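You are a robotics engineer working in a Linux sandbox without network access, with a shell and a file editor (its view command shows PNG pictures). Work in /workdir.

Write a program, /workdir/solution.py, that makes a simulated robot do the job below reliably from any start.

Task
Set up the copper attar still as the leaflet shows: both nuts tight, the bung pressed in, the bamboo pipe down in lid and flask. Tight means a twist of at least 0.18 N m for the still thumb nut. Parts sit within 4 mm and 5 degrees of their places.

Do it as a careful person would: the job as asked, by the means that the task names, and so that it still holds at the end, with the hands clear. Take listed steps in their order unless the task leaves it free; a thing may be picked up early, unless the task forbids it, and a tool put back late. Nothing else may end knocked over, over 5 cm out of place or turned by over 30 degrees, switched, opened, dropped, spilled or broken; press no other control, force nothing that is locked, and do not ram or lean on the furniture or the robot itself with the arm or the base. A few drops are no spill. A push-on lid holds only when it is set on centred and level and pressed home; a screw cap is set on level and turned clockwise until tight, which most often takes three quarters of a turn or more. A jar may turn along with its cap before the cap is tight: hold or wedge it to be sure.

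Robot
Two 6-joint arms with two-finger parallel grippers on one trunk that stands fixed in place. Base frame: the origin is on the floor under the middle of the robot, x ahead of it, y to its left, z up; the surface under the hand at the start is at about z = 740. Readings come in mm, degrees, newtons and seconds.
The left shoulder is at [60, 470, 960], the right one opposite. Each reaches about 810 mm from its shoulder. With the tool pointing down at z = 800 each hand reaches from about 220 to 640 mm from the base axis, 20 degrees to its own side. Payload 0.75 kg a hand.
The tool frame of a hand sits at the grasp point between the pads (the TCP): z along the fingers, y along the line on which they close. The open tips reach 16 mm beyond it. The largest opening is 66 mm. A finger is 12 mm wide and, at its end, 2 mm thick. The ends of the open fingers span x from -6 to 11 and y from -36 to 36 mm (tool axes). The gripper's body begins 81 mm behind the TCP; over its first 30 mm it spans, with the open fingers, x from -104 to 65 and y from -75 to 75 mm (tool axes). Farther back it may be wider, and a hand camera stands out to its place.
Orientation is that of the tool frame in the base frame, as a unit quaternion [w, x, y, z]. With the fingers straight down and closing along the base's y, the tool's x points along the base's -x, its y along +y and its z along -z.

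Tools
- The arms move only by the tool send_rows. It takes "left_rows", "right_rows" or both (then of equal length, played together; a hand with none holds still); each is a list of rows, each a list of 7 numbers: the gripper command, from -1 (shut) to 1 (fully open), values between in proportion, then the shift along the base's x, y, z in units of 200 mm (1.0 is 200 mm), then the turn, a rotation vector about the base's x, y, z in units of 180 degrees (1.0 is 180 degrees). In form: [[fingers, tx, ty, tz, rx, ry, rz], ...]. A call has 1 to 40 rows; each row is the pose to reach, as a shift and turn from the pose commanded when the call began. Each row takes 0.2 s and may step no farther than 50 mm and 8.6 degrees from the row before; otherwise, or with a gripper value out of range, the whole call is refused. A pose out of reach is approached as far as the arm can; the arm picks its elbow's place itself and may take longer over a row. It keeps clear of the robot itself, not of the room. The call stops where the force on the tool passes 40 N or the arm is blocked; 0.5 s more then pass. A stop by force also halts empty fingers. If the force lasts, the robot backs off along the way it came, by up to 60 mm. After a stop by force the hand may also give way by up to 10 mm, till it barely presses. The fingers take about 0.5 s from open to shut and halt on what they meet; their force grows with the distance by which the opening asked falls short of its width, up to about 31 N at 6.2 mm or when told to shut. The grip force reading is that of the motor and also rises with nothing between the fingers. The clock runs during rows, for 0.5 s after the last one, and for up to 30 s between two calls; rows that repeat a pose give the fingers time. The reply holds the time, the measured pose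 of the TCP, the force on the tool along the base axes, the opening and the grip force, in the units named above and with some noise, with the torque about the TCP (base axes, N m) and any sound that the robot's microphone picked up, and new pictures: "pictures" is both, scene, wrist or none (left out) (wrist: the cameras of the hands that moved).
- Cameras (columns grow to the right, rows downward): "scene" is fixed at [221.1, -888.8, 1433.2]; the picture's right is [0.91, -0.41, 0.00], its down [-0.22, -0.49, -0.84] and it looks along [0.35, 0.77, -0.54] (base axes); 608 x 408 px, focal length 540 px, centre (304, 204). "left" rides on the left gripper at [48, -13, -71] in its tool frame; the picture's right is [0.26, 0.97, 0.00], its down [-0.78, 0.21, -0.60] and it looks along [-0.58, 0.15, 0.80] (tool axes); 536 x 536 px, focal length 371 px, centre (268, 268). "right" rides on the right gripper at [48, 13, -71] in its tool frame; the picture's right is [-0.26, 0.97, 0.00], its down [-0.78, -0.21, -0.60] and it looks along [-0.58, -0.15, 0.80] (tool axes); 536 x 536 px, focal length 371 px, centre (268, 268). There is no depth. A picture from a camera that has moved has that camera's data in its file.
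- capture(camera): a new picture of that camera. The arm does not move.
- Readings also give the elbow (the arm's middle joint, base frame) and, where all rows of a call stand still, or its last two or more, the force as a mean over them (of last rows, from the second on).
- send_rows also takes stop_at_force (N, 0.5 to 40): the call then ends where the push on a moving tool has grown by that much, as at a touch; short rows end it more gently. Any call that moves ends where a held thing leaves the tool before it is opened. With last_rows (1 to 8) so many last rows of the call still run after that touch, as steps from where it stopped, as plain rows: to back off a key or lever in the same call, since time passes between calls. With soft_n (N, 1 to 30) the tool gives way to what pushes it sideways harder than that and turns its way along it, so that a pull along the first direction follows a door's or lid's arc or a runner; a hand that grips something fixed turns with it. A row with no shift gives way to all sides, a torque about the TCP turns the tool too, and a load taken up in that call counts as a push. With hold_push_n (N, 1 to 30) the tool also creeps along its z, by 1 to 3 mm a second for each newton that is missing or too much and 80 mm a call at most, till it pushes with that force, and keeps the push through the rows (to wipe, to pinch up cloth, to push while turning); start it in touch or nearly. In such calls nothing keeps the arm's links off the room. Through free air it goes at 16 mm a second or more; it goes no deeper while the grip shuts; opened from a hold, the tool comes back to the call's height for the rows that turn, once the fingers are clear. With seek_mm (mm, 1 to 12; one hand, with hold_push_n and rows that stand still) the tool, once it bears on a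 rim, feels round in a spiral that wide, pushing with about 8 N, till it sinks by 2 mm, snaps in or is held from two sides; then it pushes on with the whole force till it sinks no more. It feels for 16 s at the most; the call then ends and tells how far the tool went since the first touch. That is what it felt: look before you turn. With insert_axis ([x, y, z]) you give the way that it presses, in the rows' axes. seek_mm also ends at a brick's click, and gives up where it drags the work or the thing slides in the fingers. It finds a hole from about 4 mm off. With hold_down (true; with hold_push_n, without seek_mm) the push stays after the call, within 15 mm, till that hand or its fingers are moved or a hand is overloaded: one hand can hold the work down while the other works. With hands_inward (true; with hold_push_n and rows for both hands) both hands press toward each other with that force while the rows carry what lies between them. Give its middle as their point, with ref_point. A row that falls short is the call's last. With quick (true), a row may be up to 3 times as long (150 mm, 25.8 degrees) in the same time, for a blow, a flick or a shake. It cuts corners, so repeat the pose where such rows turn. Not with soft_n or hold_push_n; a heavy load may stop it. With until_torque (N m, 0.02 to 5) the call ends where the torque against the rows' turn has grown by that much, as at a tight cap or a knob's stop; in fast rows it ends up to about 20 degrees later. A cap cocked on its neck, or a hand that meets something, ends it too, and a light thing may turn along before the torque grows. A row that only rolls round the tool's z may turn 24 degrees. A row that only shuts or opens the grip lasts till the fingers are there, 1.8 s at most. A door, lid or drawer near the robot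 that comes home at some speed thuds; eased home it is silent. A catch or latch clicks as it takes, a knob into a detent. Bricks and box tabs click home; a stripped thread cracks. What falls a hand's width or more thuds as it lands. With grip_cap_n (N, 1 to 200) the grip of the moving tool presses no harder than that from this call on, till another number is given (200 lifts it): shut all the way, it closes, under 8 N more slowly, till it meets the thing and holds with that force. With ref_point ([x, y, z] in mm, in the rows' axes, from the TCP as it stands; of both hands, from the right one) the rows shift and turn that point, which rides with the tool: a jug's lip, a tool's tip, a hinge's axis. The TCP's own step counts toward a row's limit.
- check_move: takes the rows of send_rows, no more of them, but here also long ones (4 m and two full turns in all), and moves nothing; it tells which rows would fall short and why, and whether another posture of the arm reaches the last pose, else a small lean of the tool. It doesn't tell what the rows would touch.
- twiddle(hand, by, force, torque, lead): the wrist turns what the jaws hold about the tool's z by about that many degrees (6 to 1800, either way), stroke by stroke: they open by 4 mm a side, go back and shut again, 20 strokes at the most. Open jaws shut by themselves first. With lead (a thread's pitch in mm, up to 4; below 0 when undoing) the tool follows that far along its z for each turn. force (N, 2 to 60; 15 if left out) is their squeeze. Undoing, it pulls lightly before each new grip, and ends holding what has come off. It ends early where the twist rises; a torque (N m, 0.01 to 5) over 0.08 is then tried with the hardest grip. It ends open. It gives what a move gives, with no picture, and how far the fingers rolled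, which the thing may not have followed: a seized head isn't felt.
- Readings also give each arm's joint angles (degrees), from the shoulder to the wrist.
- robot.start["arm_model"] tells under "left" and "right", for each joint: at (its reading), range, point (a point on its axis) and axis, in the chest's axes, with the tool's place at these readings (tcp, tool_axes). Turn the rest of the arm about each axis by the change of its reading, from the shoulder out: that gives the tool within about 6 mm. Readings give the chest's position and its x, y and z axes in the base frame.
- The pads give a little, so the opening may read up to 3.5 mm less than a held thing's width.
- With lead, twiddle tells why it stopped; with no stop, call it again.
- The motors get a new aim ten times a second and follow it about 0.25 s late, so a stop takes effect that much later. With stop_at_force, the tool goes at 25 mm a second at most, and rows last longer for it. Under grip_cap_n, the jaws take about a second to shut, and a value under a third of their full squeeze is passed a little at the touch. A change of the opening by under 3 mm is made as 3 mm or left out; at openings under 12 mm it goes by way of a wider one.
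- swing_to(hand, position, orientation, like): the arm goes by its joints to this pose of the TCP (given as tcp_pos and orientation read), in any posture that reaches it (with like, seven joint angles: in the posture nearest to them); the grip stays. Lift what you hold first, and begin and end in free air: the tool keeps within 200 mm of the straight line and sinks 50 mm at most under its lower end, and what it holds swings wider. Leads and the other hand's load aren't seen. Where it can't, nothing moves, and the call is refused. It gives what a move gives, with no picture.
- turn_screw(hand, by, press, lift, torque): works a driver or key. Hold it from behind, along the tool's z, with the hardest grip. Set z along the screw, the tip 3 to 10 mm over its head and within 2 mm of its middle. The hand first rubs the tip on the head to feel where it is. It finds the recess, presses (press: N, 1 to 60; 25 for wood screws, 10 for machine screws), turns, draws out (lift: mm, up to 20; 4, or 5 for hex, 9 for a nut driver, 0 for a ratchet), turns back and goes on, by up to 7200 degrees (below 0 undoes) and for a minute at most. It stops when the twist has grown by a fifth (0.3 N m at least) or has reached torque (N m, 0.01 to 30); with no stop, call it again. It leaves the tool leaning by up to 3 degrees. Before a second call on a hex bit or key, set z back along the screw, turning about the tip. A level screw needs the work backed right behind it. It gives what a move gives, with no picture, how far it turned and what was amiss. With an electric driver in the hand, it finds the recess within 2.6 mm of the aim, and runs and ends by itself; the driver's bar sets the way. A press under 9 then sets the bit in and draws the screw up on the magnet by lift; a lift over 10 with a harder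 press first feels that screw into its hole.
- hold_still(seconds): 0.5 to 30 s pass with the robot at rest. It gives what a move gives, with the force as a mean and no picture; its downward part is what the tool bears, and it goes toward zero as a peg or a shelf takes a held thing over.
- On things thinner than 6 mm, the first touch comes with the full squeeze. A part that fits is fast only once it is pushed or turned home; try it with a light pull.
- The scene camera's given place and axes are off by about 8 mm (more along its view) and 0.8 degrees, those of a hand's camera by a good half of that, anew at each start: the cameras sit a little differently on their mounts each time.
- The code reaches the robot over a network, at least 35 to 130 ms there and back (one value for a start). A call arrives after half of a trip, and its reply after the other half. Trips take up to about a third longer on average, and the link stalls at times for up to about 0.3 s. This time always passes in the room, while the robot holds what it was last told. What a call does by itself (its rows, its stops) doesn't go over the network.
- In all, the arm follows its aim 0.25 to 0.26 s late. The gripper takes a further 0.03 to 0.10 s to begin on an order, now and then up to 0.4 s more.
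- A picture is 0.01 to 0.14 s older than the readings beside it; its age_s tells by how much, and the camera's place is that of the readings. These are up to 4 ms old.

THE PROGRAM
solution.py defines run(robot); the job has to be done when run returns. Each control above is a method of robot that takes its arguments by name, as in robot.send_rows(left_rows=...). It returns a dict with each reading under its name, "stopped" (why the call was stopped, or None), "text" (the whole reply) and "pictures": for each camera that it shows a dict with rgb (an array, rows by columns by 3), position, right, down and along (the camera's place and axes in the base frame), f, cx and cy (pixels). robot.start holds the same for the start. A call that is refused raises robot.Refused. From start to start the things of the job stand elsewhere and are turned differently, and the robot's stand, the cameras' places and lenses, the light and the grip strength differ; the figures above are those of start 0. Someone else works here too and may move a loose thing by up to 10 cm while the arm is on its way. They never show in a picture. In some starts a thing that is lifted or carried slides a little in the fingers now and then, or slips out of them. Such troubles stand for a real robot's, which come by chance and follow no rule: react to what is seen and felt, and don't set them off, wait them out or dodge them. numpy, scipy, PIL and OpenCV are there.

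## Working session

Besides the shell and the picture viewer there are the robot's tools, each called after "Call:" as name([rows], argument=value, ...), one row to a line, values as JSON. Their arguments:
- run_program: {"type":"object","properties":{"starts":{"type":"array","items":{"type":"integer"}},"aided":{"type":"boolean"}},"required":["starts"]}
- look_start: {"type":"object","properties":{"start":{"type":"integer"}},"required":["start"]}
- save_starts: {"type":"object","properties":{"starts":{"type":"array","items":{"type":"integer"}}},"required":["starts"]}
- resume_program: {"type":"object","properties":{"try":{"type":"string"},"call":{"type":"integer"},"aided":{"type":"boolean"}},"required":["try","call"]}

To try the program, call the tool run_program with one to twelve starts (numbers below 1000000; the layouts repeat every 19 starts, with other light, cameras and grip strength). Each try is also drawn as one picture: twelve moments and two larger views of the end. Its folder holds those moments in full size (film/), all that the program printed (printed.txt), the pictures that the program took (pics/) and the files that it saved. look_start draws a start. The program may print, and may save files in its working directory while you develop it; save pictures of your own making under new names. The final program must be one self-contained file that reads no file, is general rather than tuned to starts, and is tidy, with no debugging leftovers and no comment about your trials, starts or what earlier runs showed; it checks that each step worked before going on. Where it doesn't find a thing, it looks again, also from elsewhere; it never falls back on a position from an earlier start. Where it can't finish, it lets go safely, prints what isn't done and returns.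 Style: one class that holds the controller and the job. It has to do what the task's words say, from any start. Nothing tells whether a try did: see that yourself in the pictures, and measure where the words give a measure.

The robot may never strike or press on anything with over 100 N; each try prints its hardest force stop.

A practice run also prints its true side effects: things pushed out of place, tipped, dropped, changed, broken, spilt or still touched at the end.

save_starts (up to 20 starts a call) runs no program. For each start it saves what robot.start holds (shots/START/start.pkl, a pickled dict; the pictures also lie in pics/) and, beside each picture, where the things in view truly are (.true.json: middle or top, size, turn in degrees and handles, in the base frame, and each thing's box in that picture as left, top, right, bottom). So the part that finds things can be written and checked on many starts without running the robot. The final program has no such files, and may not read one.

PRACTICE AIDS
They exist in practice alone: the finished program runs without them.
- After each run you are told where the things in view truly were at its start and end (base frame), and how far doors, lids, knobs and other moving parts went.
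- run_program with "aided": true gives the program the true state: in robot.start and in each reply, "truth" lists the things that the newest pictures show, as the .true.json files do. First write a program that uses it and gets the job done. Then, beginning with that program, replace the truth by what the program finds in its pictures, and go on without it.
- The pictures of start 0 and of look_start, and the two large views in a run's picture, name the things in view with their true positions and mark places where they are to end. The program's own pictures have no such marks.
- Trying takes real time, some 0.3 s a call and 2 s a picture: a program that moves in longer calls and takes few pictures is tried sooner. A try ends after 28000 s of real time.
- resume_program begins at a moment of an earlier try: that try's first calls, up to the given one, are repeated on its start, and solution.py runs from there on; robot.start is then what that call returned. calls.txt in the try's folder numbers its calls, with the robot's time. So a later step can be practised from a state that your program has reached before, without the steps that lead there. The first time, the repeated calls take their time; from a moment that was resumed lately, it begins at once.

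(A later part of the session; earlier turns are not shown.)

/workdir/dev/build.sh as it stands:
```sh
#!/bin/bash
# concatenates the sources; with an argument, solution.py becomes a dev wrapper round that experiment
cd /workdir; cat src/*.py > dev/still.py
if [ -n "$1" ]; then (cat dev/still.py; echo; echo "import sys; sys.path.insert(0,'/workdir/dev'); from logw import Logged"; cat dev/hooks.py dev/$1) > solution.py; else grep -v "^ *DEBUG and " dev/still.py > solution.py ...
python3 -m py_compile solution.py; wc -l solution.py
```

View /workdir/v/m.png

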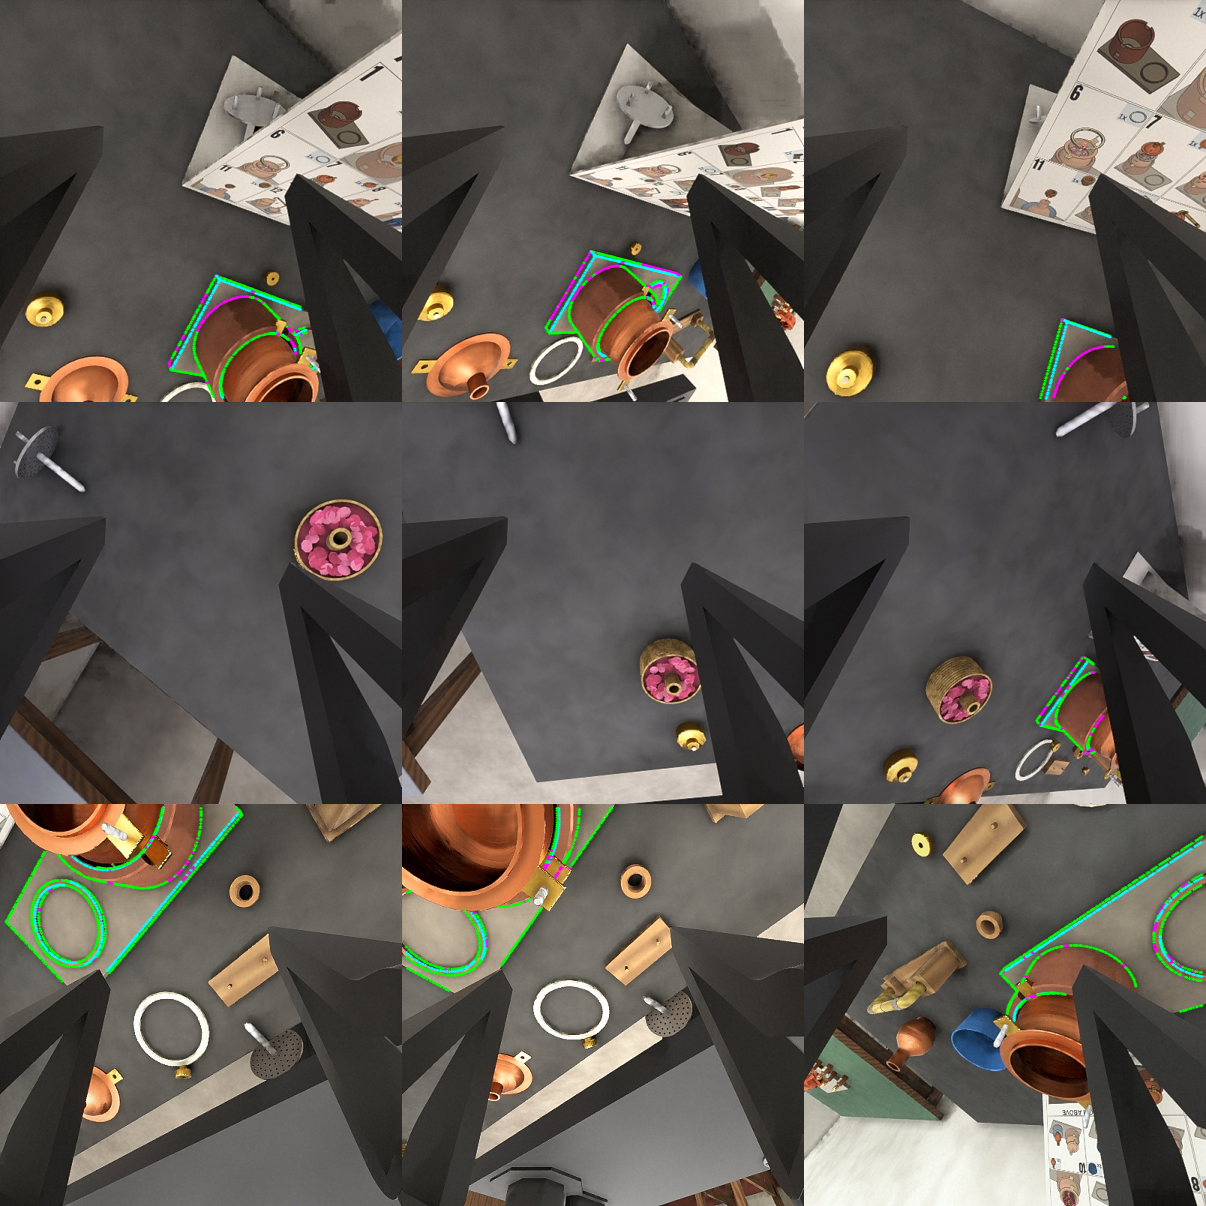

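```bash
cd /workdir; bash dev/build.sh; python3 dev/unused.py; awk 'length>120' solution.py; grep -n "DEBUG\|open(\|pickle\|sys\.\|os\." solution.py; cd dev; timeout 550 python3 fake.py 2>&1 | tail -4; cd ..; cp -r src bak/src_064; cp solution.py bak/final_064.py; cat src/c_pictures.py
```

```text
2189 solution.py
method __init__
local get_ready {'name', 'again'}
local fetch {'again'}
The still is set up.
nudge tub
nudge lid
923
# ---------------------------------------------------------------- pictures

# Cross-sections of a finger: z, then its extent in x and, from the pad outward, in y.
FINGER = ((16, -2, 8, 0, 2), (-20, -14.7, 15.4, 3.5, 17.7), (-34, -19.6, 23, 4.9, 27), (-50, -24, 23, 6.5, 32))
FINGER_EDGES = (((7.93, 1.96, 16), (0.206, 0.435, -1), np.arange(2, 30, 1.0)),
                ((-1.92, 0, 16), (-0.352, 0.098, -1), np.arange(2, 48, 1.5)),
                ((-1.92, 0, 16), (1, 0, 0), np.arange(1.5, 9, 1.0)))
# The map of the table on which things are searched for.
VOTE_CELL, VOTE_PAD = 4.0, 70
VOTE_CORNER, VOTE_CELLS = np.array([140.0, -720.0]), (200, 360)


def camera_pose(picture):
    pose = shift(*picture["position"])
    axes = np.c_[picture["right"], picture["down"], picture["along"]]
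    pose[:3, :3] = Rotation.from_matrix(axes).as_matrix()
    return pose


def project(lens, points):
    return points[..., :2] / np.maximum(points[..., 2:], 1) * lens[0] + lens[1:]


def edge_normals(lens, points, tangents):
    along = unit(project(lens, points + 0.1 * tangents) - project(lens, points))
    return np.c_[-along[:, 1], along[:, 0]]


def sample(image, pixels, mode=cv2.INTER_NEAREST):
    return cv2.remap(image, pixels.astype(np.float32), None, mode)


def table_grey(samples):
    """The table's colour under a camera's cast, from samples of which most show it."""
    tints = unit(samples.astype(float))
    grey = np.median(samples, axis=0)
    for _ in range(3):
        apart = length(tints - unit(grey))
        grey = np.median(samples[apart <= np.median(apart)], axis=0)
    return grey


def colour_flags(rgb, grey):
    """The colour names that fit each pixel, with the table's grey as the reference."""
    balanced = (rgb / grey).astype(np.float32)
    balanced = np.where(rgb > 247, balanced.max(axis=2, keepdims=True), balanced)  # overexposed channels
    hue, saturation, value = cv2.split(cv2.cvtColor(cv2.GaussianBlur(balanced, (0, 0), 0.8), cv2.COLOR_RGB2HSV))
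    flags = np.full(hue.shape, ANY, np.uint8)
    for flag, low, high, least in ((COPPER, 4, 28, 0.35), (WOOD, 24, 38, 0.28), (YELLOW, 35, 62, 0.28),
                                   (PINK, -45, 4, 0.25), (BLUE, 190, 240, 0.35)):
        flags[((hue - low) % 360 < high - low) & (saturation > least) & (value > 0.22)] |= flag
    flags[(saturation < 0.22) & (value > 1.25)] |= PALE
    flags[(saturation < 0.22) & (value <= 1.25)] |= GREY
    flags[(rgb[..., 0] > 247) & (rgb[..., 1] > 235)] |= YELLOW  # brass glints white
    return flags


def with_reflections(colours):
    """Brass and steel take on the colour of the copper and clay beside them; copper mirrors anything at its rim."""
    shiny = colours & (YELLOW | PALE) > 0
    return np.select([colours == COPPER, shiny], [colours | ANY, colours | WOOD | COPPER], colours)


def telling(colours):
    """Those of the colours that stand out from the table."""
    return colours - (colours & GREY)


def edge_distances(view, colours):
    """For eight directions, how far each pixel is from an edge that faces that way beside these colours."""
    dx, dy = (cv2.Sobel(view.image, cv2.CV_32F, *order) for order in ((1, 0), (0, 1)))
    edges = cv2.Canny(dx.astype(np.int16), dy.astype(np.int16), 14, 28, L2gradient=True) > 0
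    edges &= cv2.dilate(view.flags & with_reflections(colours), np.ones((5, 5), np.uint8)) > 0
    doubled = np.arctan2(2 * (dx * dy).sum(axis=2), (dx * dx - dy * dy).sum(axis=2))
    return np.array([cv2.distanceTransform(np.uint8(~edges | (np.cos(doubled - k * np.pi / 4) < 0.75)), cv2.DIST_L2, 3)
                     for k in range(8)])


def find_edges(image, pixels, normals, reach, least, flags=None, colours=None):
    """Along each normal, the offset of the likeliest edge, and whether there is one."""
    steps = np.arange(-reach - 3, reach + 3.01, 0.5)
    lines = pixels[:, None] + normals[:, None] * steps[:, None]
    aside = 1.5 * np.c_[normals[:, 1], -normals[:, 0]][:, None]
    profile = sum(sample(image, lines + k * aside, cv2.INTER_LINEAR) for k in (-1, 0, 1)) / 3
    slope = length(profile[:, 6:-4] - profile[:, 4:-6])
    before, here, after, steps = slope[:, :-2], slope[:, 1:-1], slope[:, 2:], steps[6:-6]
    peak = (here >= before) & (here > after) & (here > least)
    if flags is not None:
        tinted = (sample(flags, lines) & with_reflections(colours)[:, None]) > 0
        peak &= tinted[:, 2:-10] | tinted[:, 10:-2]
    score = peak * np.minimum(here, 40) ** 0.7 * np.exp(-0.5 * (steps / (0.55 * reach)) ** 2)
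    best = np.arange(len(score)), score.argmax(axis=1)
    between = (before - after)[best] / np.minimum((before - 2 * here + after)[best], -1e-6)
    return np.where(peak[best], steps[best[1]] + between / 4, 0), peak[best]


def contrast(inside, outside, colours):
    """+1 where a colour ends at an outline, -1 where it begins, 0 where that can't be seen."""
    known = (inside > 0) & (outside > 0)
    return (((inside & colours) > 0).astype(np.int8) - ((outside & colours) > 0)) * known


def best_shift(flags, seen, reach):
    """The shift in the picture that lays a silhouette on its colours, and how well it lies."""
    use = np.flatnonzero(seen.rim & (seen.colours != ANY))
    if len(use) < 8:
        return np.zeros(2), 0.0
    use = use[::1 + len(use) // 70]
    steps = np.linspace(-reach, reach, 1 + 2 * min(int(reach), 18))
    shifts = np.stack(np.meshgrid(steps, steps), axis=-1).reshape(-1, 2)
    pixels, score = seen.pixels[use, None] + shifts, 0
    for width in (2, 3 + reach / 15):
        across = width * seen.normals[use, None]
        sides = sample(flags, pixels - across), sample(flags, pixels + across)
        score = score + contrast(*sides, telling(seen.colours[use, None])).mean(axis=0) / 2
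    return shifts[score.argmax()], score.max()


def colour_layer(views, cameras, colour, height):
    """A padded map of a level plane: in what share of the pictures each spot shows a colour."""
    corner = VOTE_CORNER - VOTE_CELL * VOTE_PAD
    plane = np.array([[0, VOTE_CELL, corner[X]], [VOTE_CELL, 0, corner[Y]], [0, 0, height], [0, 0, 1]])
    rows, columns = np.add(VOTE_CELLS, 2 * VOTE_PAD)
    votes, voters = np.zeros((2, rows, columns), np.uint8)
    for view, camera in zip(views, cameras):
        focal, across, down = view.lens
        warp = np.array([[focal, 0, across], [0, focal, down], [0, 0, 1]]) @ camera[:3] @ plane
        flags = cv2.warpPerspective(view.flags, warp, (columns, rows), flags=cv2.WARP_INVERSE_MAP)
        flags *= warp[2, 0] * np.arange(columns) > -warp[2, 1] * np.arange(rows)[:, None] - warp[2, 2]
        votes += (flags & colour) > 0
        voters += flags > 0
    return votes / (voters + np.float32(0.7))


def plan_marks(shape, pose):
    """Along a thing's silhouette from above: colour, height, and the map cells just in and outside."""
    points, _, outward, colours, rim = outline(shape, apply(inverse(pose), UP * 5000))
    points, outward = apply(pose, points), unit((outward @ pose[:3, :3].T)[:, :2])
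    use = np.flatnonzero(rim & (colours != ANY))
    use = use[::1 + len(use) // 150]
    beside = np.c_[points[use, :2] + 3 * outward[use], np.full(len(use), -50)]
    upward = np.broadcast_to(-PLUMB, beside.shape)
    coloured = Record(**{**vars(shape), "pieces": [piece for piece in shape.pieces if piece.colour != ANY]})
    use = use[np.isinf(first_hit(Record(shape=coloured, pose=pose), beside, upward))]
    inside, outside = (np.round((points[use, :2] + way * outward[use]) / VOTE_CELL).astype(int) + VOTE_PAD
                       for way in (-3, 6))
    return list(zip(telling(colours[use]), np.round(points[use, Z] / 8) * 8, inside, outside))


def robust_step(slopes, offsets, weights, state, tolerance):
    """A least-squares step that ignores stray offsets and keeps the state near zero."""
    step = np.zeros(len(state))
    for width in (4 * tolerance, 2 * tolerance, tolerance, tolerance):
        weighted = slopes.T * (weights / (1 + ((offsets - slopes @ step) / width) ** 2))
        step = np.linalg.solve(weighted @ slopes + np.eye(len(state)), weighted @ offsets - state)
    return step


def finger_mask(mount, view):
    mask = np.zeros(view.rgb.shape[:2], np.uint8)
    for side, sections in itertools.product(BOTH, zip(FINGER, FINGER[1:])):
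        corners = [(x, side * (y + view.gap / 2), z) for z, x0, x1, y0, y1 in sections
                   for x in (x0, x1) for y in (y0, y1)]
        pixels = project(view.lens, apply(inverse(mount), corners))
        cv2.fillConvexPoly(mask, cv2.convexHull(pixels.round().astype(np.int32)), 1)
    return cv2.dilate(mask, np.ones((11, 11), np.uint8)) > 0


def fit_mount(views, nominal):
    """Where a camera sits on its hand, from the fingers' edges; also the share of edges that fit."""
    lens, error = views[0].lens, np.zeros(6)

    def from_tool(six):
        return inverse(nominal @ motion(six))

    def misfit(six, points, targets, normals):
        across = ((project(lens, apply(from_tool(six), points)) - targets) * normals).sum(axis=1)
        return np.r_[across, six[:3] / 4, six[3:] / 0.4]

    for reach in (70, 40, 20, 10, 5, 3):
        matches, tried = [], 0
        for view in views:
            image = np.maximum(view.rgb, 60 if reach > 3 else 0).astype(np.float32)
            image = np.pad(cv2.GaussianBlur(image, (0, 0), 0.7), ((80, 80), (80, 80), (0, 0)), "edge")
            for side, (start, along, steps) in itertools.product(BOTH, FINGER_EDGES):
                points = (start + np.outer(steps, along) + (0, view.gap / 2, 0)) * (1, side, 1)
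                local = apply(from_tool(error), points)
                pixels, normals = project(lens, local), edge_normals(lens, local, local[1] - local[0])
                offsets, found = find_edges(image, pixels + 80, normals, reach, 25)
                inside = (pixels > 2).all(axis=1) & (pixels < len(view.rgb) - 3).all(axis=1)
                matches.append([a[found & inside] for a in (points, pixels + normals * offsets[:, None], normals)])
                tried += inside.sum()
        matches = [np.vstack(column) for column in zip(*matches)]
        result = least_squares(misfit, error, loss="soft_l1", f_scale=max(0.5, reach / 8), args=matches)
        error = result.x
    return nominal @ motion(error), (abs(result.fun[:-6]) < 0.7).sum() / tried
```

```bash
cd /workdir; cmp solution.py bak/final_064.py && echo same; wc -l solution.py; ls runs | tail -5
```

```text
same
2189 solution.py
063_start192
063_start197
063_start201
063_start202
063_start206
```

Call:
run_program(starts=[207,208,209,210,211,212,213,214,215])

```text
start 207: the program ran to its end; ended at 2100 s after 1119 calls; force stops 0; side effects: none; picture: runs/064_start207/film.png
truly, at the start (base frame, mm): clay stove middle [435.0, -110.0, 787.0], turned -89.0 degrees; still pot middle [438.0, 213.0, 800.0], turned -5.0 degrees; steam sieve middle [442.0, 413.0, 785.0], turned -86.0 degrees; petal basket middle [312.0, 394.0, 770.0], turned 70.0 degrees; sealing ring middle [256.0, 4.0, 744.0], turned -86.0 degrees; still lid middle [262.0, 195.0, 766.0], turned 11.0 degrees; cooling tub middle [538.0, -406.0, 772.0], turned 87.0 degrees; receiver flask middle [460.0, -564.0, 802.0], turned -59.0 degrees; bamboo pipe middle [328.0, -440.0, 811.0], turned -94.0 degrees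; still thumb nut middle [264.0, -361.0, 748.0], turned -157.0 degrees; still thumb nut middle [410.0, -345.0, 748.0], turned -161.0 degrees; cork bung middle [412.0, -431.0, 752.0], turned 47.0 degrees; nut holder middle [260.0, -165.0, 750.0], turned -90.0 degrees; pipe holder middle [328.0, -440.0, 782.0], turned -94.0 degrees; leaflet middle [667.0, -11.0, 873.0], turned -94.0 degrees
truly, at the end (base frame, mm): clay stove middle [435.0, -109.0, 787.0], turned -89.0 degrees; still pot middle [433.0, -22.0, 855.0], turned -89.0 degrees; sealing ring middle [433.0, -22.0, 893.0], turned -103.0 degrees; still lid middle [434.0, -21.0, 923.0], turned -89.0 degrees; cooling tub middle [437.0, -200.0, 787.0], turned 92.0 degrees; receiver flask middle [438.0, -200.0, 822.0], turned 170.0 degrees; bamboo pipe middle [436.0, -110.0, 932.0], turned -88.0 degrees; still thumb nut middle [360.0, -24.0, 908.0], turned -70.0 degrees; still thumb nut middle [506.0, -21.0, 908.0], turned -86.0 degrees; cork bung middle [438.0, -199.0, 884.0], turned -38.0 degrees; pipe holder middle [328.0, -440.0, 782.0], turned -94.0 degrees
Setback: the nut 1 isn't down and tight on the lid.
The still is set up.

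start 208: the program ran to its end; ended at 3083 s after 1826 calls; force stops 0; side effects: none; picture: runs/064_start208/film.png
truly, at the start (base frame, mm): clay stove middle [605.0, 53.0, 787.0], turned -93.0 degrees; spirit burner middle [422.0, 466.0, 757.0], turned -167.0 degrees; still pot middle [632.0, 330.0, 800.0], turned -92.0 degrees; steam sieve middle [761.0, 488.0, 785.0], turned -11.0 degrees; petal basket middle [521.0, 484.0, 770.0], turned 90.0 degrees; sealing ring middle [401.0, 129.0, 744.0], turned -94.0 degrees; still lid middle [425.0, 306.0, 766.0], turned 4.0 degrees; cooling tub middle [680.0, -224.0, 772.0], turned 10.0 degrees; receiver flask middle [604.0, -442.0, 802.0], turned 14.0 degrees; bamboo pipe middle [402.0, -293.0, 811.0], turned -73.0 degrees; still thumb nut middle [350.0, 19.0, 748.0], turned -71.0 degrees; still thumb nut middle [533.0, -222.0, 748.0], turned -177.0 degrees; cork bung middle [400.0, -136.0, 752.0], turned 1.0 degrees; nut holder middle [410.0, -15.0, 750.0], turned -90.0 degrees; pipe holder middle [402.0, -293.0, 782.0], turned -73.0 degrees
truly, at the end (base frame, mm): clay stove middle [606.0, 53.0, 787.0], turned -93.0 degrees; still pot middle [609.0, 137.0, 855.0], turned -95.0 degrees; sealing ring middle [610.0, 139.0, 893.0], turned -127.0 degrees; still lid middle [610.0, 138.0, 923.0], turned -95.0 degrees; cooling tub middle [602.0, -38.0, 787.0], turned 28.0 degrees; receiver flask middle [602.0, -39.0, 822.0], turned -9.0 degrees; bamboo pipe middle [606.0, 49.0, 930.0], turned -92.0 degrees; still thumb nut middle [682.0, 131.0, 908.0], turned 152.0 degrees; still thumb nut middle [536.0, 143.0, 908.0], turned -172.0 degrees; cork bung middle [602.0, -39.0, 884.0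], turned 81.0 degrees; pipe holder middle [402.0, -293.0, 782.0], turned -73.0 degrees
Setback: the basket isn't where it was.
Setback: the left arm stopped: stopped in row 2 (left hand): the held thing left the tool; the commanded pose is now the measured one.
Setback: the left arm stopped: stopped in row 5 (left hand): the held thing left the tool; the commanded pose is now the measured one.
Setback: the left arm stopped: stopped in row 5 (left hand): the held thing left the tool; the commanded pose is now the measured one.
The still is set up.

start 209: the program ran to its end; ended at 2062 s after 1168 calls; force stops 0; side effects: none; picture: runs/064_start209/film.png
truly, at the start (base frame, mm): clay stove middle [548.0, 5.0, 787.0], turned -93.0 degrees; spirit burner middle [315.0, 437.0, 757.0], turned -21.0 degrees; still pot middle [592.0, 264.0, 800.0], turned -90.0 degrees; steam sieve middle [640.0, 437.0, 785.0], turned 104.0 degrees; petal basket middle [467.0, 431.0, 770.0], turned -102.0 degrees; sealing ring middle [360.0, 85.0, 744.0], turned -90.0 degrees; still lid middle [355.0, 260.0, 766.0], turned -5.0 degrees; cooling tub middle [542.0, -304.0, 772.0], turned -97.0 degrees; receiver flask middle [711.0, -442.0, 802.0], turned -157.0 degrees; bamboo pipe middle [424.0, -362.0, 811.0], turned -87.0 degrees; still thumb nut middle [387.0, -152.0, 748.0], turned 92.0 degrees; still thumb nut middle [366.0, -94.0, 748.0], turned 32.0 degrees; cork bung middle [392.0, -216.0, 752.0], turned -98.0 degrees; nut holder middle [342.0, -46.0, 750.0], turned -105.0 degrees; pipe holder middle [424.0, -362.0, 782.0], turned -87.0 degrees
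truly, at the end (base frame, mm): clay stove middle [548.0, 5.0, 787.0], turned -93.0 degrees; still pot middle [551.0, 90.0, 855.0], turned -92.0 degrees; sealing ring middle [551.0, 92.0, 893.0], turned -47.0 degrees; still lid middle [553.0, 91.0, 923.0], turned -93.0 degrees; cooling tub middle [543.0, -87.0, 787.0], turned 156.0 degrees; receiver flask middle [544.0, -86.0, 822.0], turned -114.0 degrees; bamboo pipe middle [549.0, 2.0, 930.0], turned -93.0 degrees; still thumb nut middle [624.0, 87.0, 908.0], turned 53.0 degrees; still thumb nut middle [479.0, 93.0, 908.0], turned 64.0 degrees; cork bung middle [544.0, -86.0, 884.0], turned -15.0 degrees; pipe holder middle [423.0, -362.0, 782.0], turned -87.0 degrees
Setback: the left arm stopped: stopped in row 9 (left hand): the held thing left the tool; the commanded pose is now the measured one.
Setback: the nut 2 isn't where it was.
The still is set up.

start 210: the program ran to its end; ended at 2319 s after 1229 calls; force stops 0; side effects: none; picture: runs/064_start210/film.png
truly, at the start (base frame, mm): clay stove middle [553.0, 69.0, 787.0], turned -90.0 degrees; spirit burner middle [338.0, 542.0, 757.0], turned 67.0 degrees; still pot middle [555.0, 320.0, 800.0], turned -90.0 degrees; steam sieve middle [761.0, 341.0, 785.0], turned 56.0 degrees; petal basket middle [568.0, 529.0, 770.0], turned -36.0 degrees; sealing ring middle [361.0, 136.0, 744.0], turned -80.0 degrees; still lid middle [365.0, 338.0, 766.0], turned 0.0 degrees; cooling tub middle [533.0, -216.0, 772.0], turned -81.0 degrees; receiver flask middle [709.0, -323.0, 802.0], turned -103.0 degrees; bamboo pipe middle [419.0, -293.0, 811.0], turned -90.0 degrees; still thumb nut middle [393.0, -135.0, 748.0],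 turned 98.0 degrees; still thumb nut middle [354.0, 203.0, 751.0], turned 170.0 degrees; cork bung middle [310.0, -118.0, 752.0], turned -139.0 degrees; nut holder middle [360.0, -15.0, 750.0], turned -90.0 degrees; pipe holder middle [419.0, -293.0, 782.0], turned -90.0 degrees
truly, at the end (base frame, mm): clay stove middle [554.0, 68.0, 787.0], turned -90.0 degrees; still pot middle [556.0, 156.0, 855.0], turned -91.0 degrees; still lid middle [557.0, 155.0, 923.0], turned 89.0 degrees; cooling tub middle [554.0, -23.0, 787.0], turned -169.0 degrees; receiver flask middle [555.0, -23.0, 822.0], turned -64.0 degrees; bamboo pipe middle [556.0, 66.0, 930.0], turned -91.0 degrees; still thumb nut middle [629.0, 154.0, 908.0], turned 61.0 degrees; still thumb nut middle [483.0, 157.0, 908.0], turned 74.0 degrees; cork bung middle [555.0, -23.0, 884.0], turned 141.0 degrees; pipe holder middle [419.0, -293.0, 782.0], turned -90.0 degrees
Setback: the left arm stopped: stopped in row 6 (left hand): the held thing left the tool; the commanded pose is now the measured one.
The still is set up.

start 211: the program ran to its end; ended at 2050 s after 1095 calls; force stops 0; side effects: none; picture: runs/064_start211/film.png
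truly, at the start (base frame, mm): clay stove middle [416.0, -57.0, 787.0], turned -90.0 degrees; spirit burner middle [251.0, 492.0, 757.0], turned 34.0 degrees; still pot middle [447.0, 209.0, 800.0], turned -100.0 degrees; steam sieve middle [477.0, 456.0, 785.0], turned -89.0 degrees; petal basket middle [371.0, 388.0, 770.0], turned 91.0 degrees; sealing ring middle [248.0, 19.0, 744.0], turned -96.0 degrees; still lid middle [255.0, 223.0, 766.0], turned -8.0 degrees; cooling tub middle [429.0, -316.0, 772.0], turned 171.0 degrees; receiver flask middle [411.0, -452.0, 802.0], turned 175.0 degrees; bamboo pipe middle [277.0, -417.0, 811.0], turned -77.0 degrees; still thumb nut middle [537.0, -151.0, 748.0], turned 88.0 degrees; still thumb nut middle [239.0, -4.0, 748.0], turned -89.0 degrees; cork bung middle [576.0, -219.0, 752.0], turned -65.0 degrees; nut holder middle [260.0, -115.0, 750.0], turned -90.0 degrees; pipe holder middle [277.0, -417.0, 782.0], turned -77.0 degrees
truly, at the end (base frame, mm): clay stove middle [416.0, -57.0, 787.0], turned -90.0 degrees; still pot middle [417.0, 29.0, 855.0], turned -89.0 degrees; sealing ring middle [417.0, 30.0, 893.0], turned -105.0 degrees; still lid middle [417.0, 30.0, 923.0], turned -89.0 degrees; cooling tub middle [416.0, -148.0, 787.0], turned 32.0 degrees; receiver flask middle [416.0, -149.0, 822.0], turned 91.0 degrees; bamboo pipe middle [417.0, -60.0, 931.0], turned -90.0 degrees; cork bung middle [416.0, -149.0, 884.0], turned -69.0 degrees; pipe holder middle [276.0, -417.0, 782.0], turned -78.0 degrees
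Setback: the sieve isn't where it was.
The still is set up.

start 212: the program ran to its end; ended at 2199 s after 1191 calls; force stops 0; side effects: none; picture: runs/064_start212/film.png
truly, at the start (base frame, mm): clay stove middle [533.0, 29.0, 787.0], turned -88.0 degrees; spirit burner middle [324.0, 504.0, 757.0], turned 42.0 degrees; still pot middle [571.0, 319.0, 800.0], turned -95.0 degrees; steam sieve middle [755.0, 395.0, 785.0], turned -26.0 degrees; petal basket middle [555.0, 525.0, 770.0], turned -125.0 degrees; sealing ring middle [360.0, 135.0, 744.0], turned -90.0 degrees; still lid middle [375.0, 318.0, 766.0], turned 0.0 degrees; cooling tub middle [616.0, -246.0, 772.0], turned 88.0 degrees; receiver flask middle [693.0, -409.0, 802.0], turned -168.0 degrees; bamboo pipe middle [468.0, -329.0, 811.0], turned -112.0 degrees; still thumb nut middle [378.0, 207.0, 753.0], turned 167.0 degrees; still thumb nut middle [397.0, -135.0, 748.0], turned -1.0 degrees; cork bung middle [315.0, -217.0, 752.0], turned -93.0 degrees; nut holder middle [360.0, -15.0, 750.0], turned -90.0 degrees; pipe holder middle [468.0, -329.0, 782.0], turned -112.0 degrees
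truly, at the end (base frame, mm): clay stove middle [533.0, 29.0, 787.0], turned -88.0 degrees; still pot middle [529.0, 114.0, 855.0], turned -86.0 degrees; sealing ring middle [529.0, 115.0, 893.0], turned -111.0 degrees; still lid middle [530.0, 114.0, 923.0], turned 93.0 degrees; cooling tub middle [536.0, -62.0, 787.0], turned 88.0 degrees; receiver flask middle [535.0, -64.0, 822.0], turned -125.0 degrees; bamboo pipe middle [533.0, 25.0, 930.0], turned -88.0 degrees; still thumb nut middle [602.0, 118.0, 908.0], turned 38.0 degrees; still thumb nut middle [456.0, 109.0, 908.0], turned -20.0 degrees; cork bung middle [535.0, -63.0, 884.0], turned 169.0 degrees; pipe holder middle [467.0, -329.0, 782.0], turned -112.0 degrees
Setback: the burner isn't where it was.
Setback: the nut 1 isn't where it was.
The still is set up.

start 213: the program ran to its end; ended at 2275 s after 1292 calls; force stops 0; side effects: none; picture: runs/064_start213/film.png
truly, at the start (base frame, mm): clay stove middle [498.0, 46.0, 787.0], turned -91.0 degrees; spirit burner middle [287.0, 463.0, 757.0], turned -21.0 degrees; still pot middle [493.0, 318.0, 800.0], turned -95.0 degrees; steam sieve middle [698.0, 499.0, 785.0], turned 131.0 degrees; petal basket middle [500.0, 447.0, 770.0], turned -84.0 degrees; sealing ring middle [316.0, 132.0, 744.0], turned -98.0 degrees; still lid middle [296.0, 302.0, 766.0], turned 0.0 degrees; cooling tub middle [577.0, -232.0, 772.0], turned 102.0 degrees; receiver flask middle [556.0, -401.0, 802.0], turned 94.0 degrees; bamboo pipe middle [358.0, -272.0, 811.0], turned -97.0 degrees; still thumb nut middle [317.0, 79.0, 756.0], turned -123.0 degrees; still thumb nut middle [287.0, -248.0, 748.0], turned -28.0 degrees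; cork bung middle [450.0, -227.0, 752.0], turned -147.0 degrees; nut holder middle [310.0, -15.0, 750.0], turned -90.0 degrees; pipe holder middle [358.0, -272.0, 782.0], turned -97.0 degrees
truly, at the end (base frame, mm): clay stove middle [498.0, 46.0, 787.0], turned -91.0 degrees; still pot middle [502.0, 133.0, 855.0], turned -91.0 degrees; sealing ring middle [503.0, 134.0, 893.0], turned 87.0 degrees; still lid middle [502.0, 132.0, 923.0], turned -91.0 degrees; cooling tub middle [495.0, -45.0, 787.0], turned 125.0 degrees; receiver flask middle [495.0, -46.0, 822.0], turned 104.0 degrees; bamboo pipe middle [498.0, 43.0, 931.0], turned -92.0 degrees; still thumb nut middle [429.0, 134.0, 908.0], turned 92.0 degrees; still thumb nut middle [575.0, 131.0, 908.0], turned -124.0 degrees; cork bung middle [495.0, -46.0, 884.0], turned 123.0 degrees; pipe holder middle [357.0, -272.0, 782.0], turned -98.0 degrees
The still is set up.

start 214: the program ran to its end; ended at 2105 s after 1102 calls; force stops 0; side effects: none; picture: runs/064_start214/film.png
truly, at the start (base frame, mm): clay stove middle [571.0, 69.0, 787.0], turned -93.0 degrees; spirit burner middle [535.0, 559.0, 757.0], turned 134.0 degrees; still pot middle [641.0, 342.0, 800.0], turned -92.0 degrees; steam sieve middle [715.0, 482.0, 785.0], turned 72.0 degrees; petal basket middle [488.0, 406.0, 770.0], turned -104.0 degrees; sealing ring middle [392.0, 119.0, 744.0], turned -95.0 degrees; still lid middle [348.0, 348.0, 766.0], turned 3.0 degrees; cooling tub middle [578.0, -208.0, 772.0], turned -73.0 degrees; receiver flask middle [563.0, -373.0, 802.0], turned 10.0 degrees; bamboo pipe middle [433.0, -334.0, 811.0], turned -91.0 degrees; still thumb nut middle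 [415.0, 95.0, 748.0], turned -121.0 degrees; cork bung middle [380.0, -143.0, 752.0], turned 29.0 degrees; nut holder middle [360.0, -15.0, 750.0], turned -90.0 degrees; pipe holder middle [433.0, -334.0, 782.0], turned -91.0 degrees
truly, at the end (base frame, mm): clay stove middle [572.0, 68.0, 787.0], turned -93.0 degrees; still pot middle [575.0, 155.0, 855.0], turned -93.0 degrees; sealing ring middle [577.0, 154.0, 893.0], turned -112.0 degrees; still lid middle [576.0, 154.0, 923.0], turned 87.0 degrees; cooling tub middle [568.0, -23.0, 787.0], turned -133.0 degrees; receiver flask middle [568.0, -24.0, 822.0], turned 1.0 degrees; bamboo pipe middle [572.0, 65.0, 930.0], turned -92.0 degrees; still thumb nut middle [502.0, 159.0, 908.0], turned -155.0 degrees; still thumb nut middle [648.0, 151.0, 908.0], turned 8.0 degrees; cork bung middle [568.0, -23.0, 884.0], turned 76.0 degrees; pipe holder middle [433.0, -334.0, 782.0], turned -91.0 degrees
Setback: the nut 1 isn't where it was.
Setback: the flask isn't where it was.
The still is set up.

start 215: the program ran to its end; ended at 2064 s after 1111 calls; force stops 0; side effects: none; picture: runs/064_start215/film.png
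truly, at the start (base frame, mm): clay stove middle [465.0, 0.0, 787.0], turned -90.0 degrees; spirit burner middle [641.0, 399.0, 757.0], turned 68.0 degrees; still pot middle [529.0, 264.0, 800.0], turned -88.0 degrees; steam sieve middle [541.0, 402.0, 785.0], turned 99.0 degrees; petal basket middle [416.0, 494.0, 770.0], turned -149.0 degrees; sealing ring middle [292.0, 93.0, 744.0], turned -91.0 degrees; still lid middle [321.0, 293.0, 766.0], turned -8.0 degrees; cooling tub middle [556.0, -274.0, 772.0], turned 98.0 degrees; receiver flask middle [485.0, -413.0, 802.0], turned -102.0 degrees; bamboo pipe middle [356.0, -366.0, 811.0], turned -78.0 degrees; still thumb nut middle [245.0, -63.0, 760.0], turned 175.0 degrees; still thumb nut middle [243.0, -255.0, 748.0], turned -72.0 degrees; cork bung middle [594.0, -165.0, 752.0], turned 64.0 degrees; nut holder middle [262.0, -75.0, 750.0], turned -97.0 degrees; pipe holder middle [356.0, -366.0, 782.0], turned -78.0 degrees
truly, at the end (base frame, mm): clay stove middle [466.0, 0.0, 787.0], turned -90.0 degrees; still pot middle [465.0, 86.0, 855.0], turned -89.0 degrees; still lid middle [466.0, 85.0, 923.0], turned -89.0 degrees; cooling tub middle [465.0, -92.0, 787.0], turned 75.0 degrees; receiver flask middle [465.0, -93.0, 822.0], turned -163.0 degrees; bamboo pipe middle [465.0, -4.0, 930.0], turned -90.0 degrees; still thumb nut middle [538.0, 87.0, 908.0], turned -169.0 degrees; cork bung middle [465.0, -93.0, 884.0], turned 101.0 degrees; pipe holder middle [355.0, -367.0, 782.0], turned -79.0 degrees
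Setback: the basket isn't where it was.
The still is set up.
```

View /workdir/runs/064_start211/film.png

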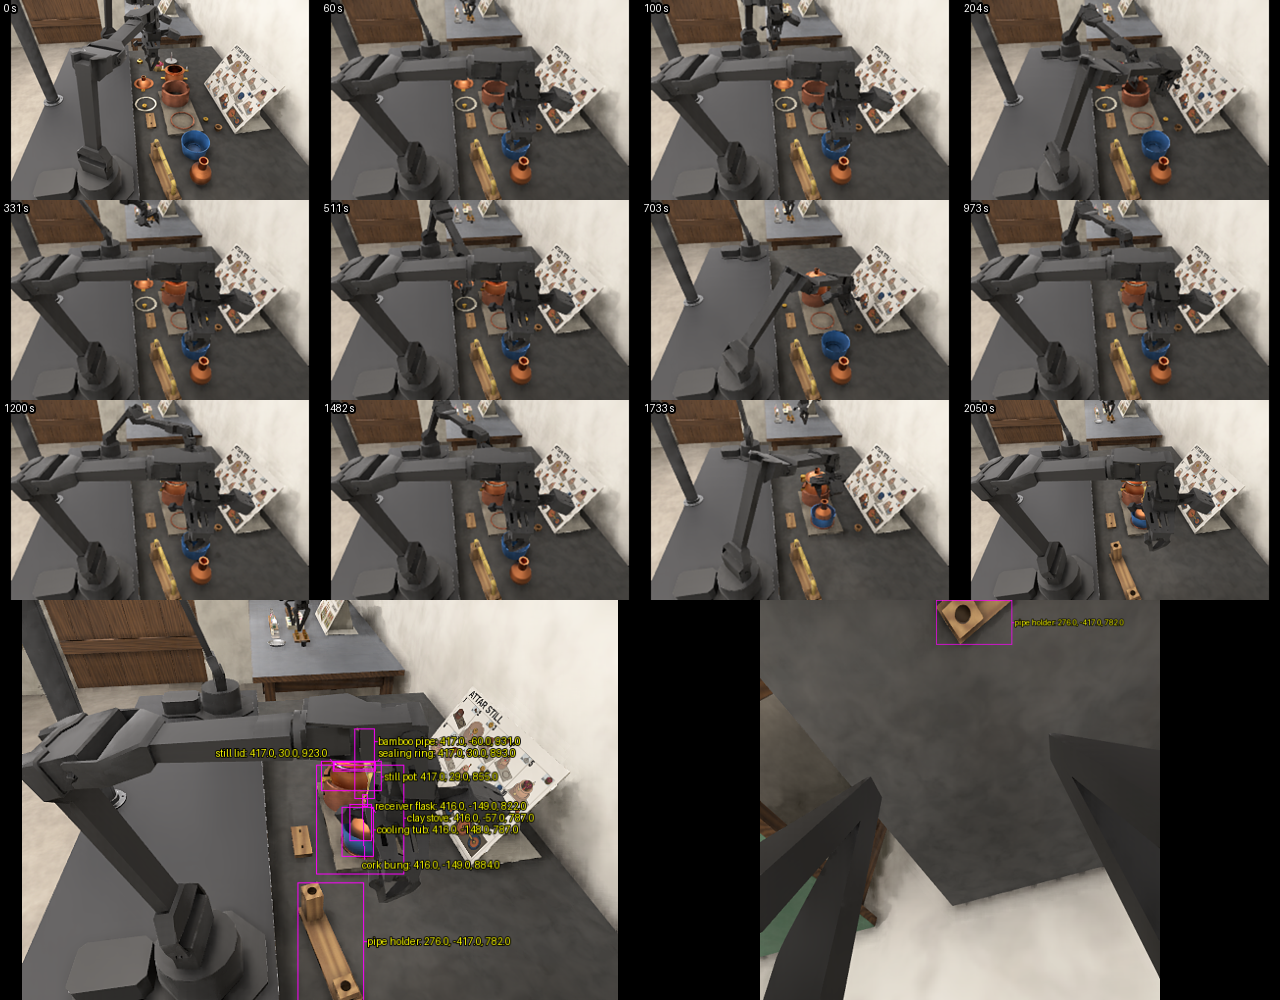

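View /workdir/runs/064_start208/film.png

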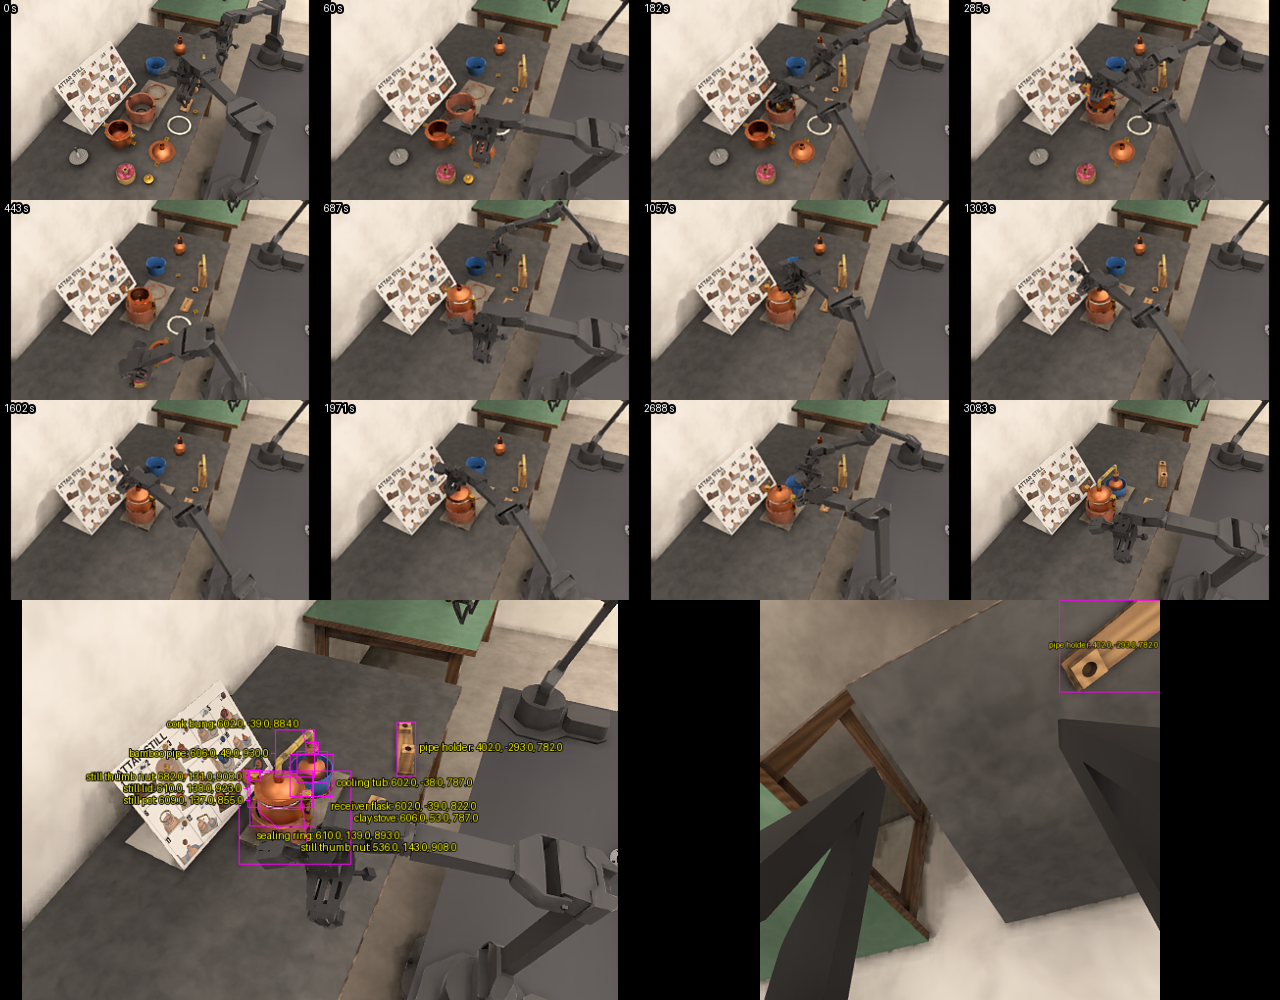

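```bash
cd /workdir; ls runs/064_start211 runs/064_start211/film; ls runs/064_start211/pics | tail -30; grep -n -i "twiddle\|until_torque" runs/064_start211/calls.txt | cut -c1-260 | tail -20
```

```text
runs/064_start211:
calls.txt
film
film.png
pics
printed.txt
solution.py

runs/064_start211/film:
00_0s.png
01_60s.png
02_100s.png
03_204s.png
04_331s.png
05_511s.png
06_703s.png
07_973s.png
08_1200s.png
09_1482s.png
10_1733s.png
11_2050s.png
939_left.json
939_left.png
940_left.json
940_left.png
941_right.json
941_right.png
955_left.json
955_left.png
956_right.json
956_right.png
960_left.json
960_left.png
961_right.json
961_right.png
966_right.json
966_right.png
971_right.json
971_right.png
977_right.json
977_right.png
988_left.json
988_left.png
989_left.json
989_left.png
990_right.json
990_right.png
995_left.json
995_left.png
996_right.json
996_right.png
```

```bash
cd /workdir; for s in 211 215; do ls runs/064_start$s/pics/*.png | sed 's/.*\///' | sort -n | tail -12 | tr '\n' ' '; echo; done; tail -3 runs/064_start211/calls.txt | cut -c1-300; cat dev/mont.py | head -30
```

```text
1115_right.png 1121_right.png 1131_left.png 1132_left.png 1133_right.png 1136_left.png 1137_right.png 1146_left.png 1147_right.png 1152_left.png 1153_right.png 1158_right.png 
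1130_right.png 1136_right.png 1145_left.png 1146_left.png 1147_right.png 1152_left.png 1153_right.png 1163_left.png 1164_right.png 1168_left.png 1169_right.png 1173_right.png 
1093 2043.7 s send_rows
1094 2043.8 s capture
1095 2050.3 s send_rows
import sys,cv2,numpy as np
def mont(ims,out,cols=3,scale=1.0,labels=None):
    ims=[cv2.imread(i) if isinstance(i,str) else i for i in ims]
    ims=[cv2.resize(i,None,fx=scale,fy=scale,interpolation=cv2.INTER_CUBIC if scale>1 else cv2.INTER_AREA) for i in ims]
    h=max(i.shape[0] for i in ims);w=max(i.shape[1] for i in ims)
    cols=min(cols,len(ims))
    M=np.zeros((h*((len(ims)+cols-1)//cols),w*cols,3),np.uint8)
    for k,i in enumerate(ims):
        i=i.copy()
        if labels: cv2.putText(i,str(labels[k]),(3,14),0,0.5,(0,255,255),1)
        M[h*(k//cols):h*(k//cols)+i.shape[0],w*(k%cols):w*(k%cols)+i.shape[1]]=i
    cv2.imwrite(out,M)
if __name__=='__main__':
    f=sys.argv[3:]
    mont(f,'/workdir/v/m.png',int(sys.argv[1]),float(sys.argv[2]),[x.split('/')[-1][:-4] for x in f])
```

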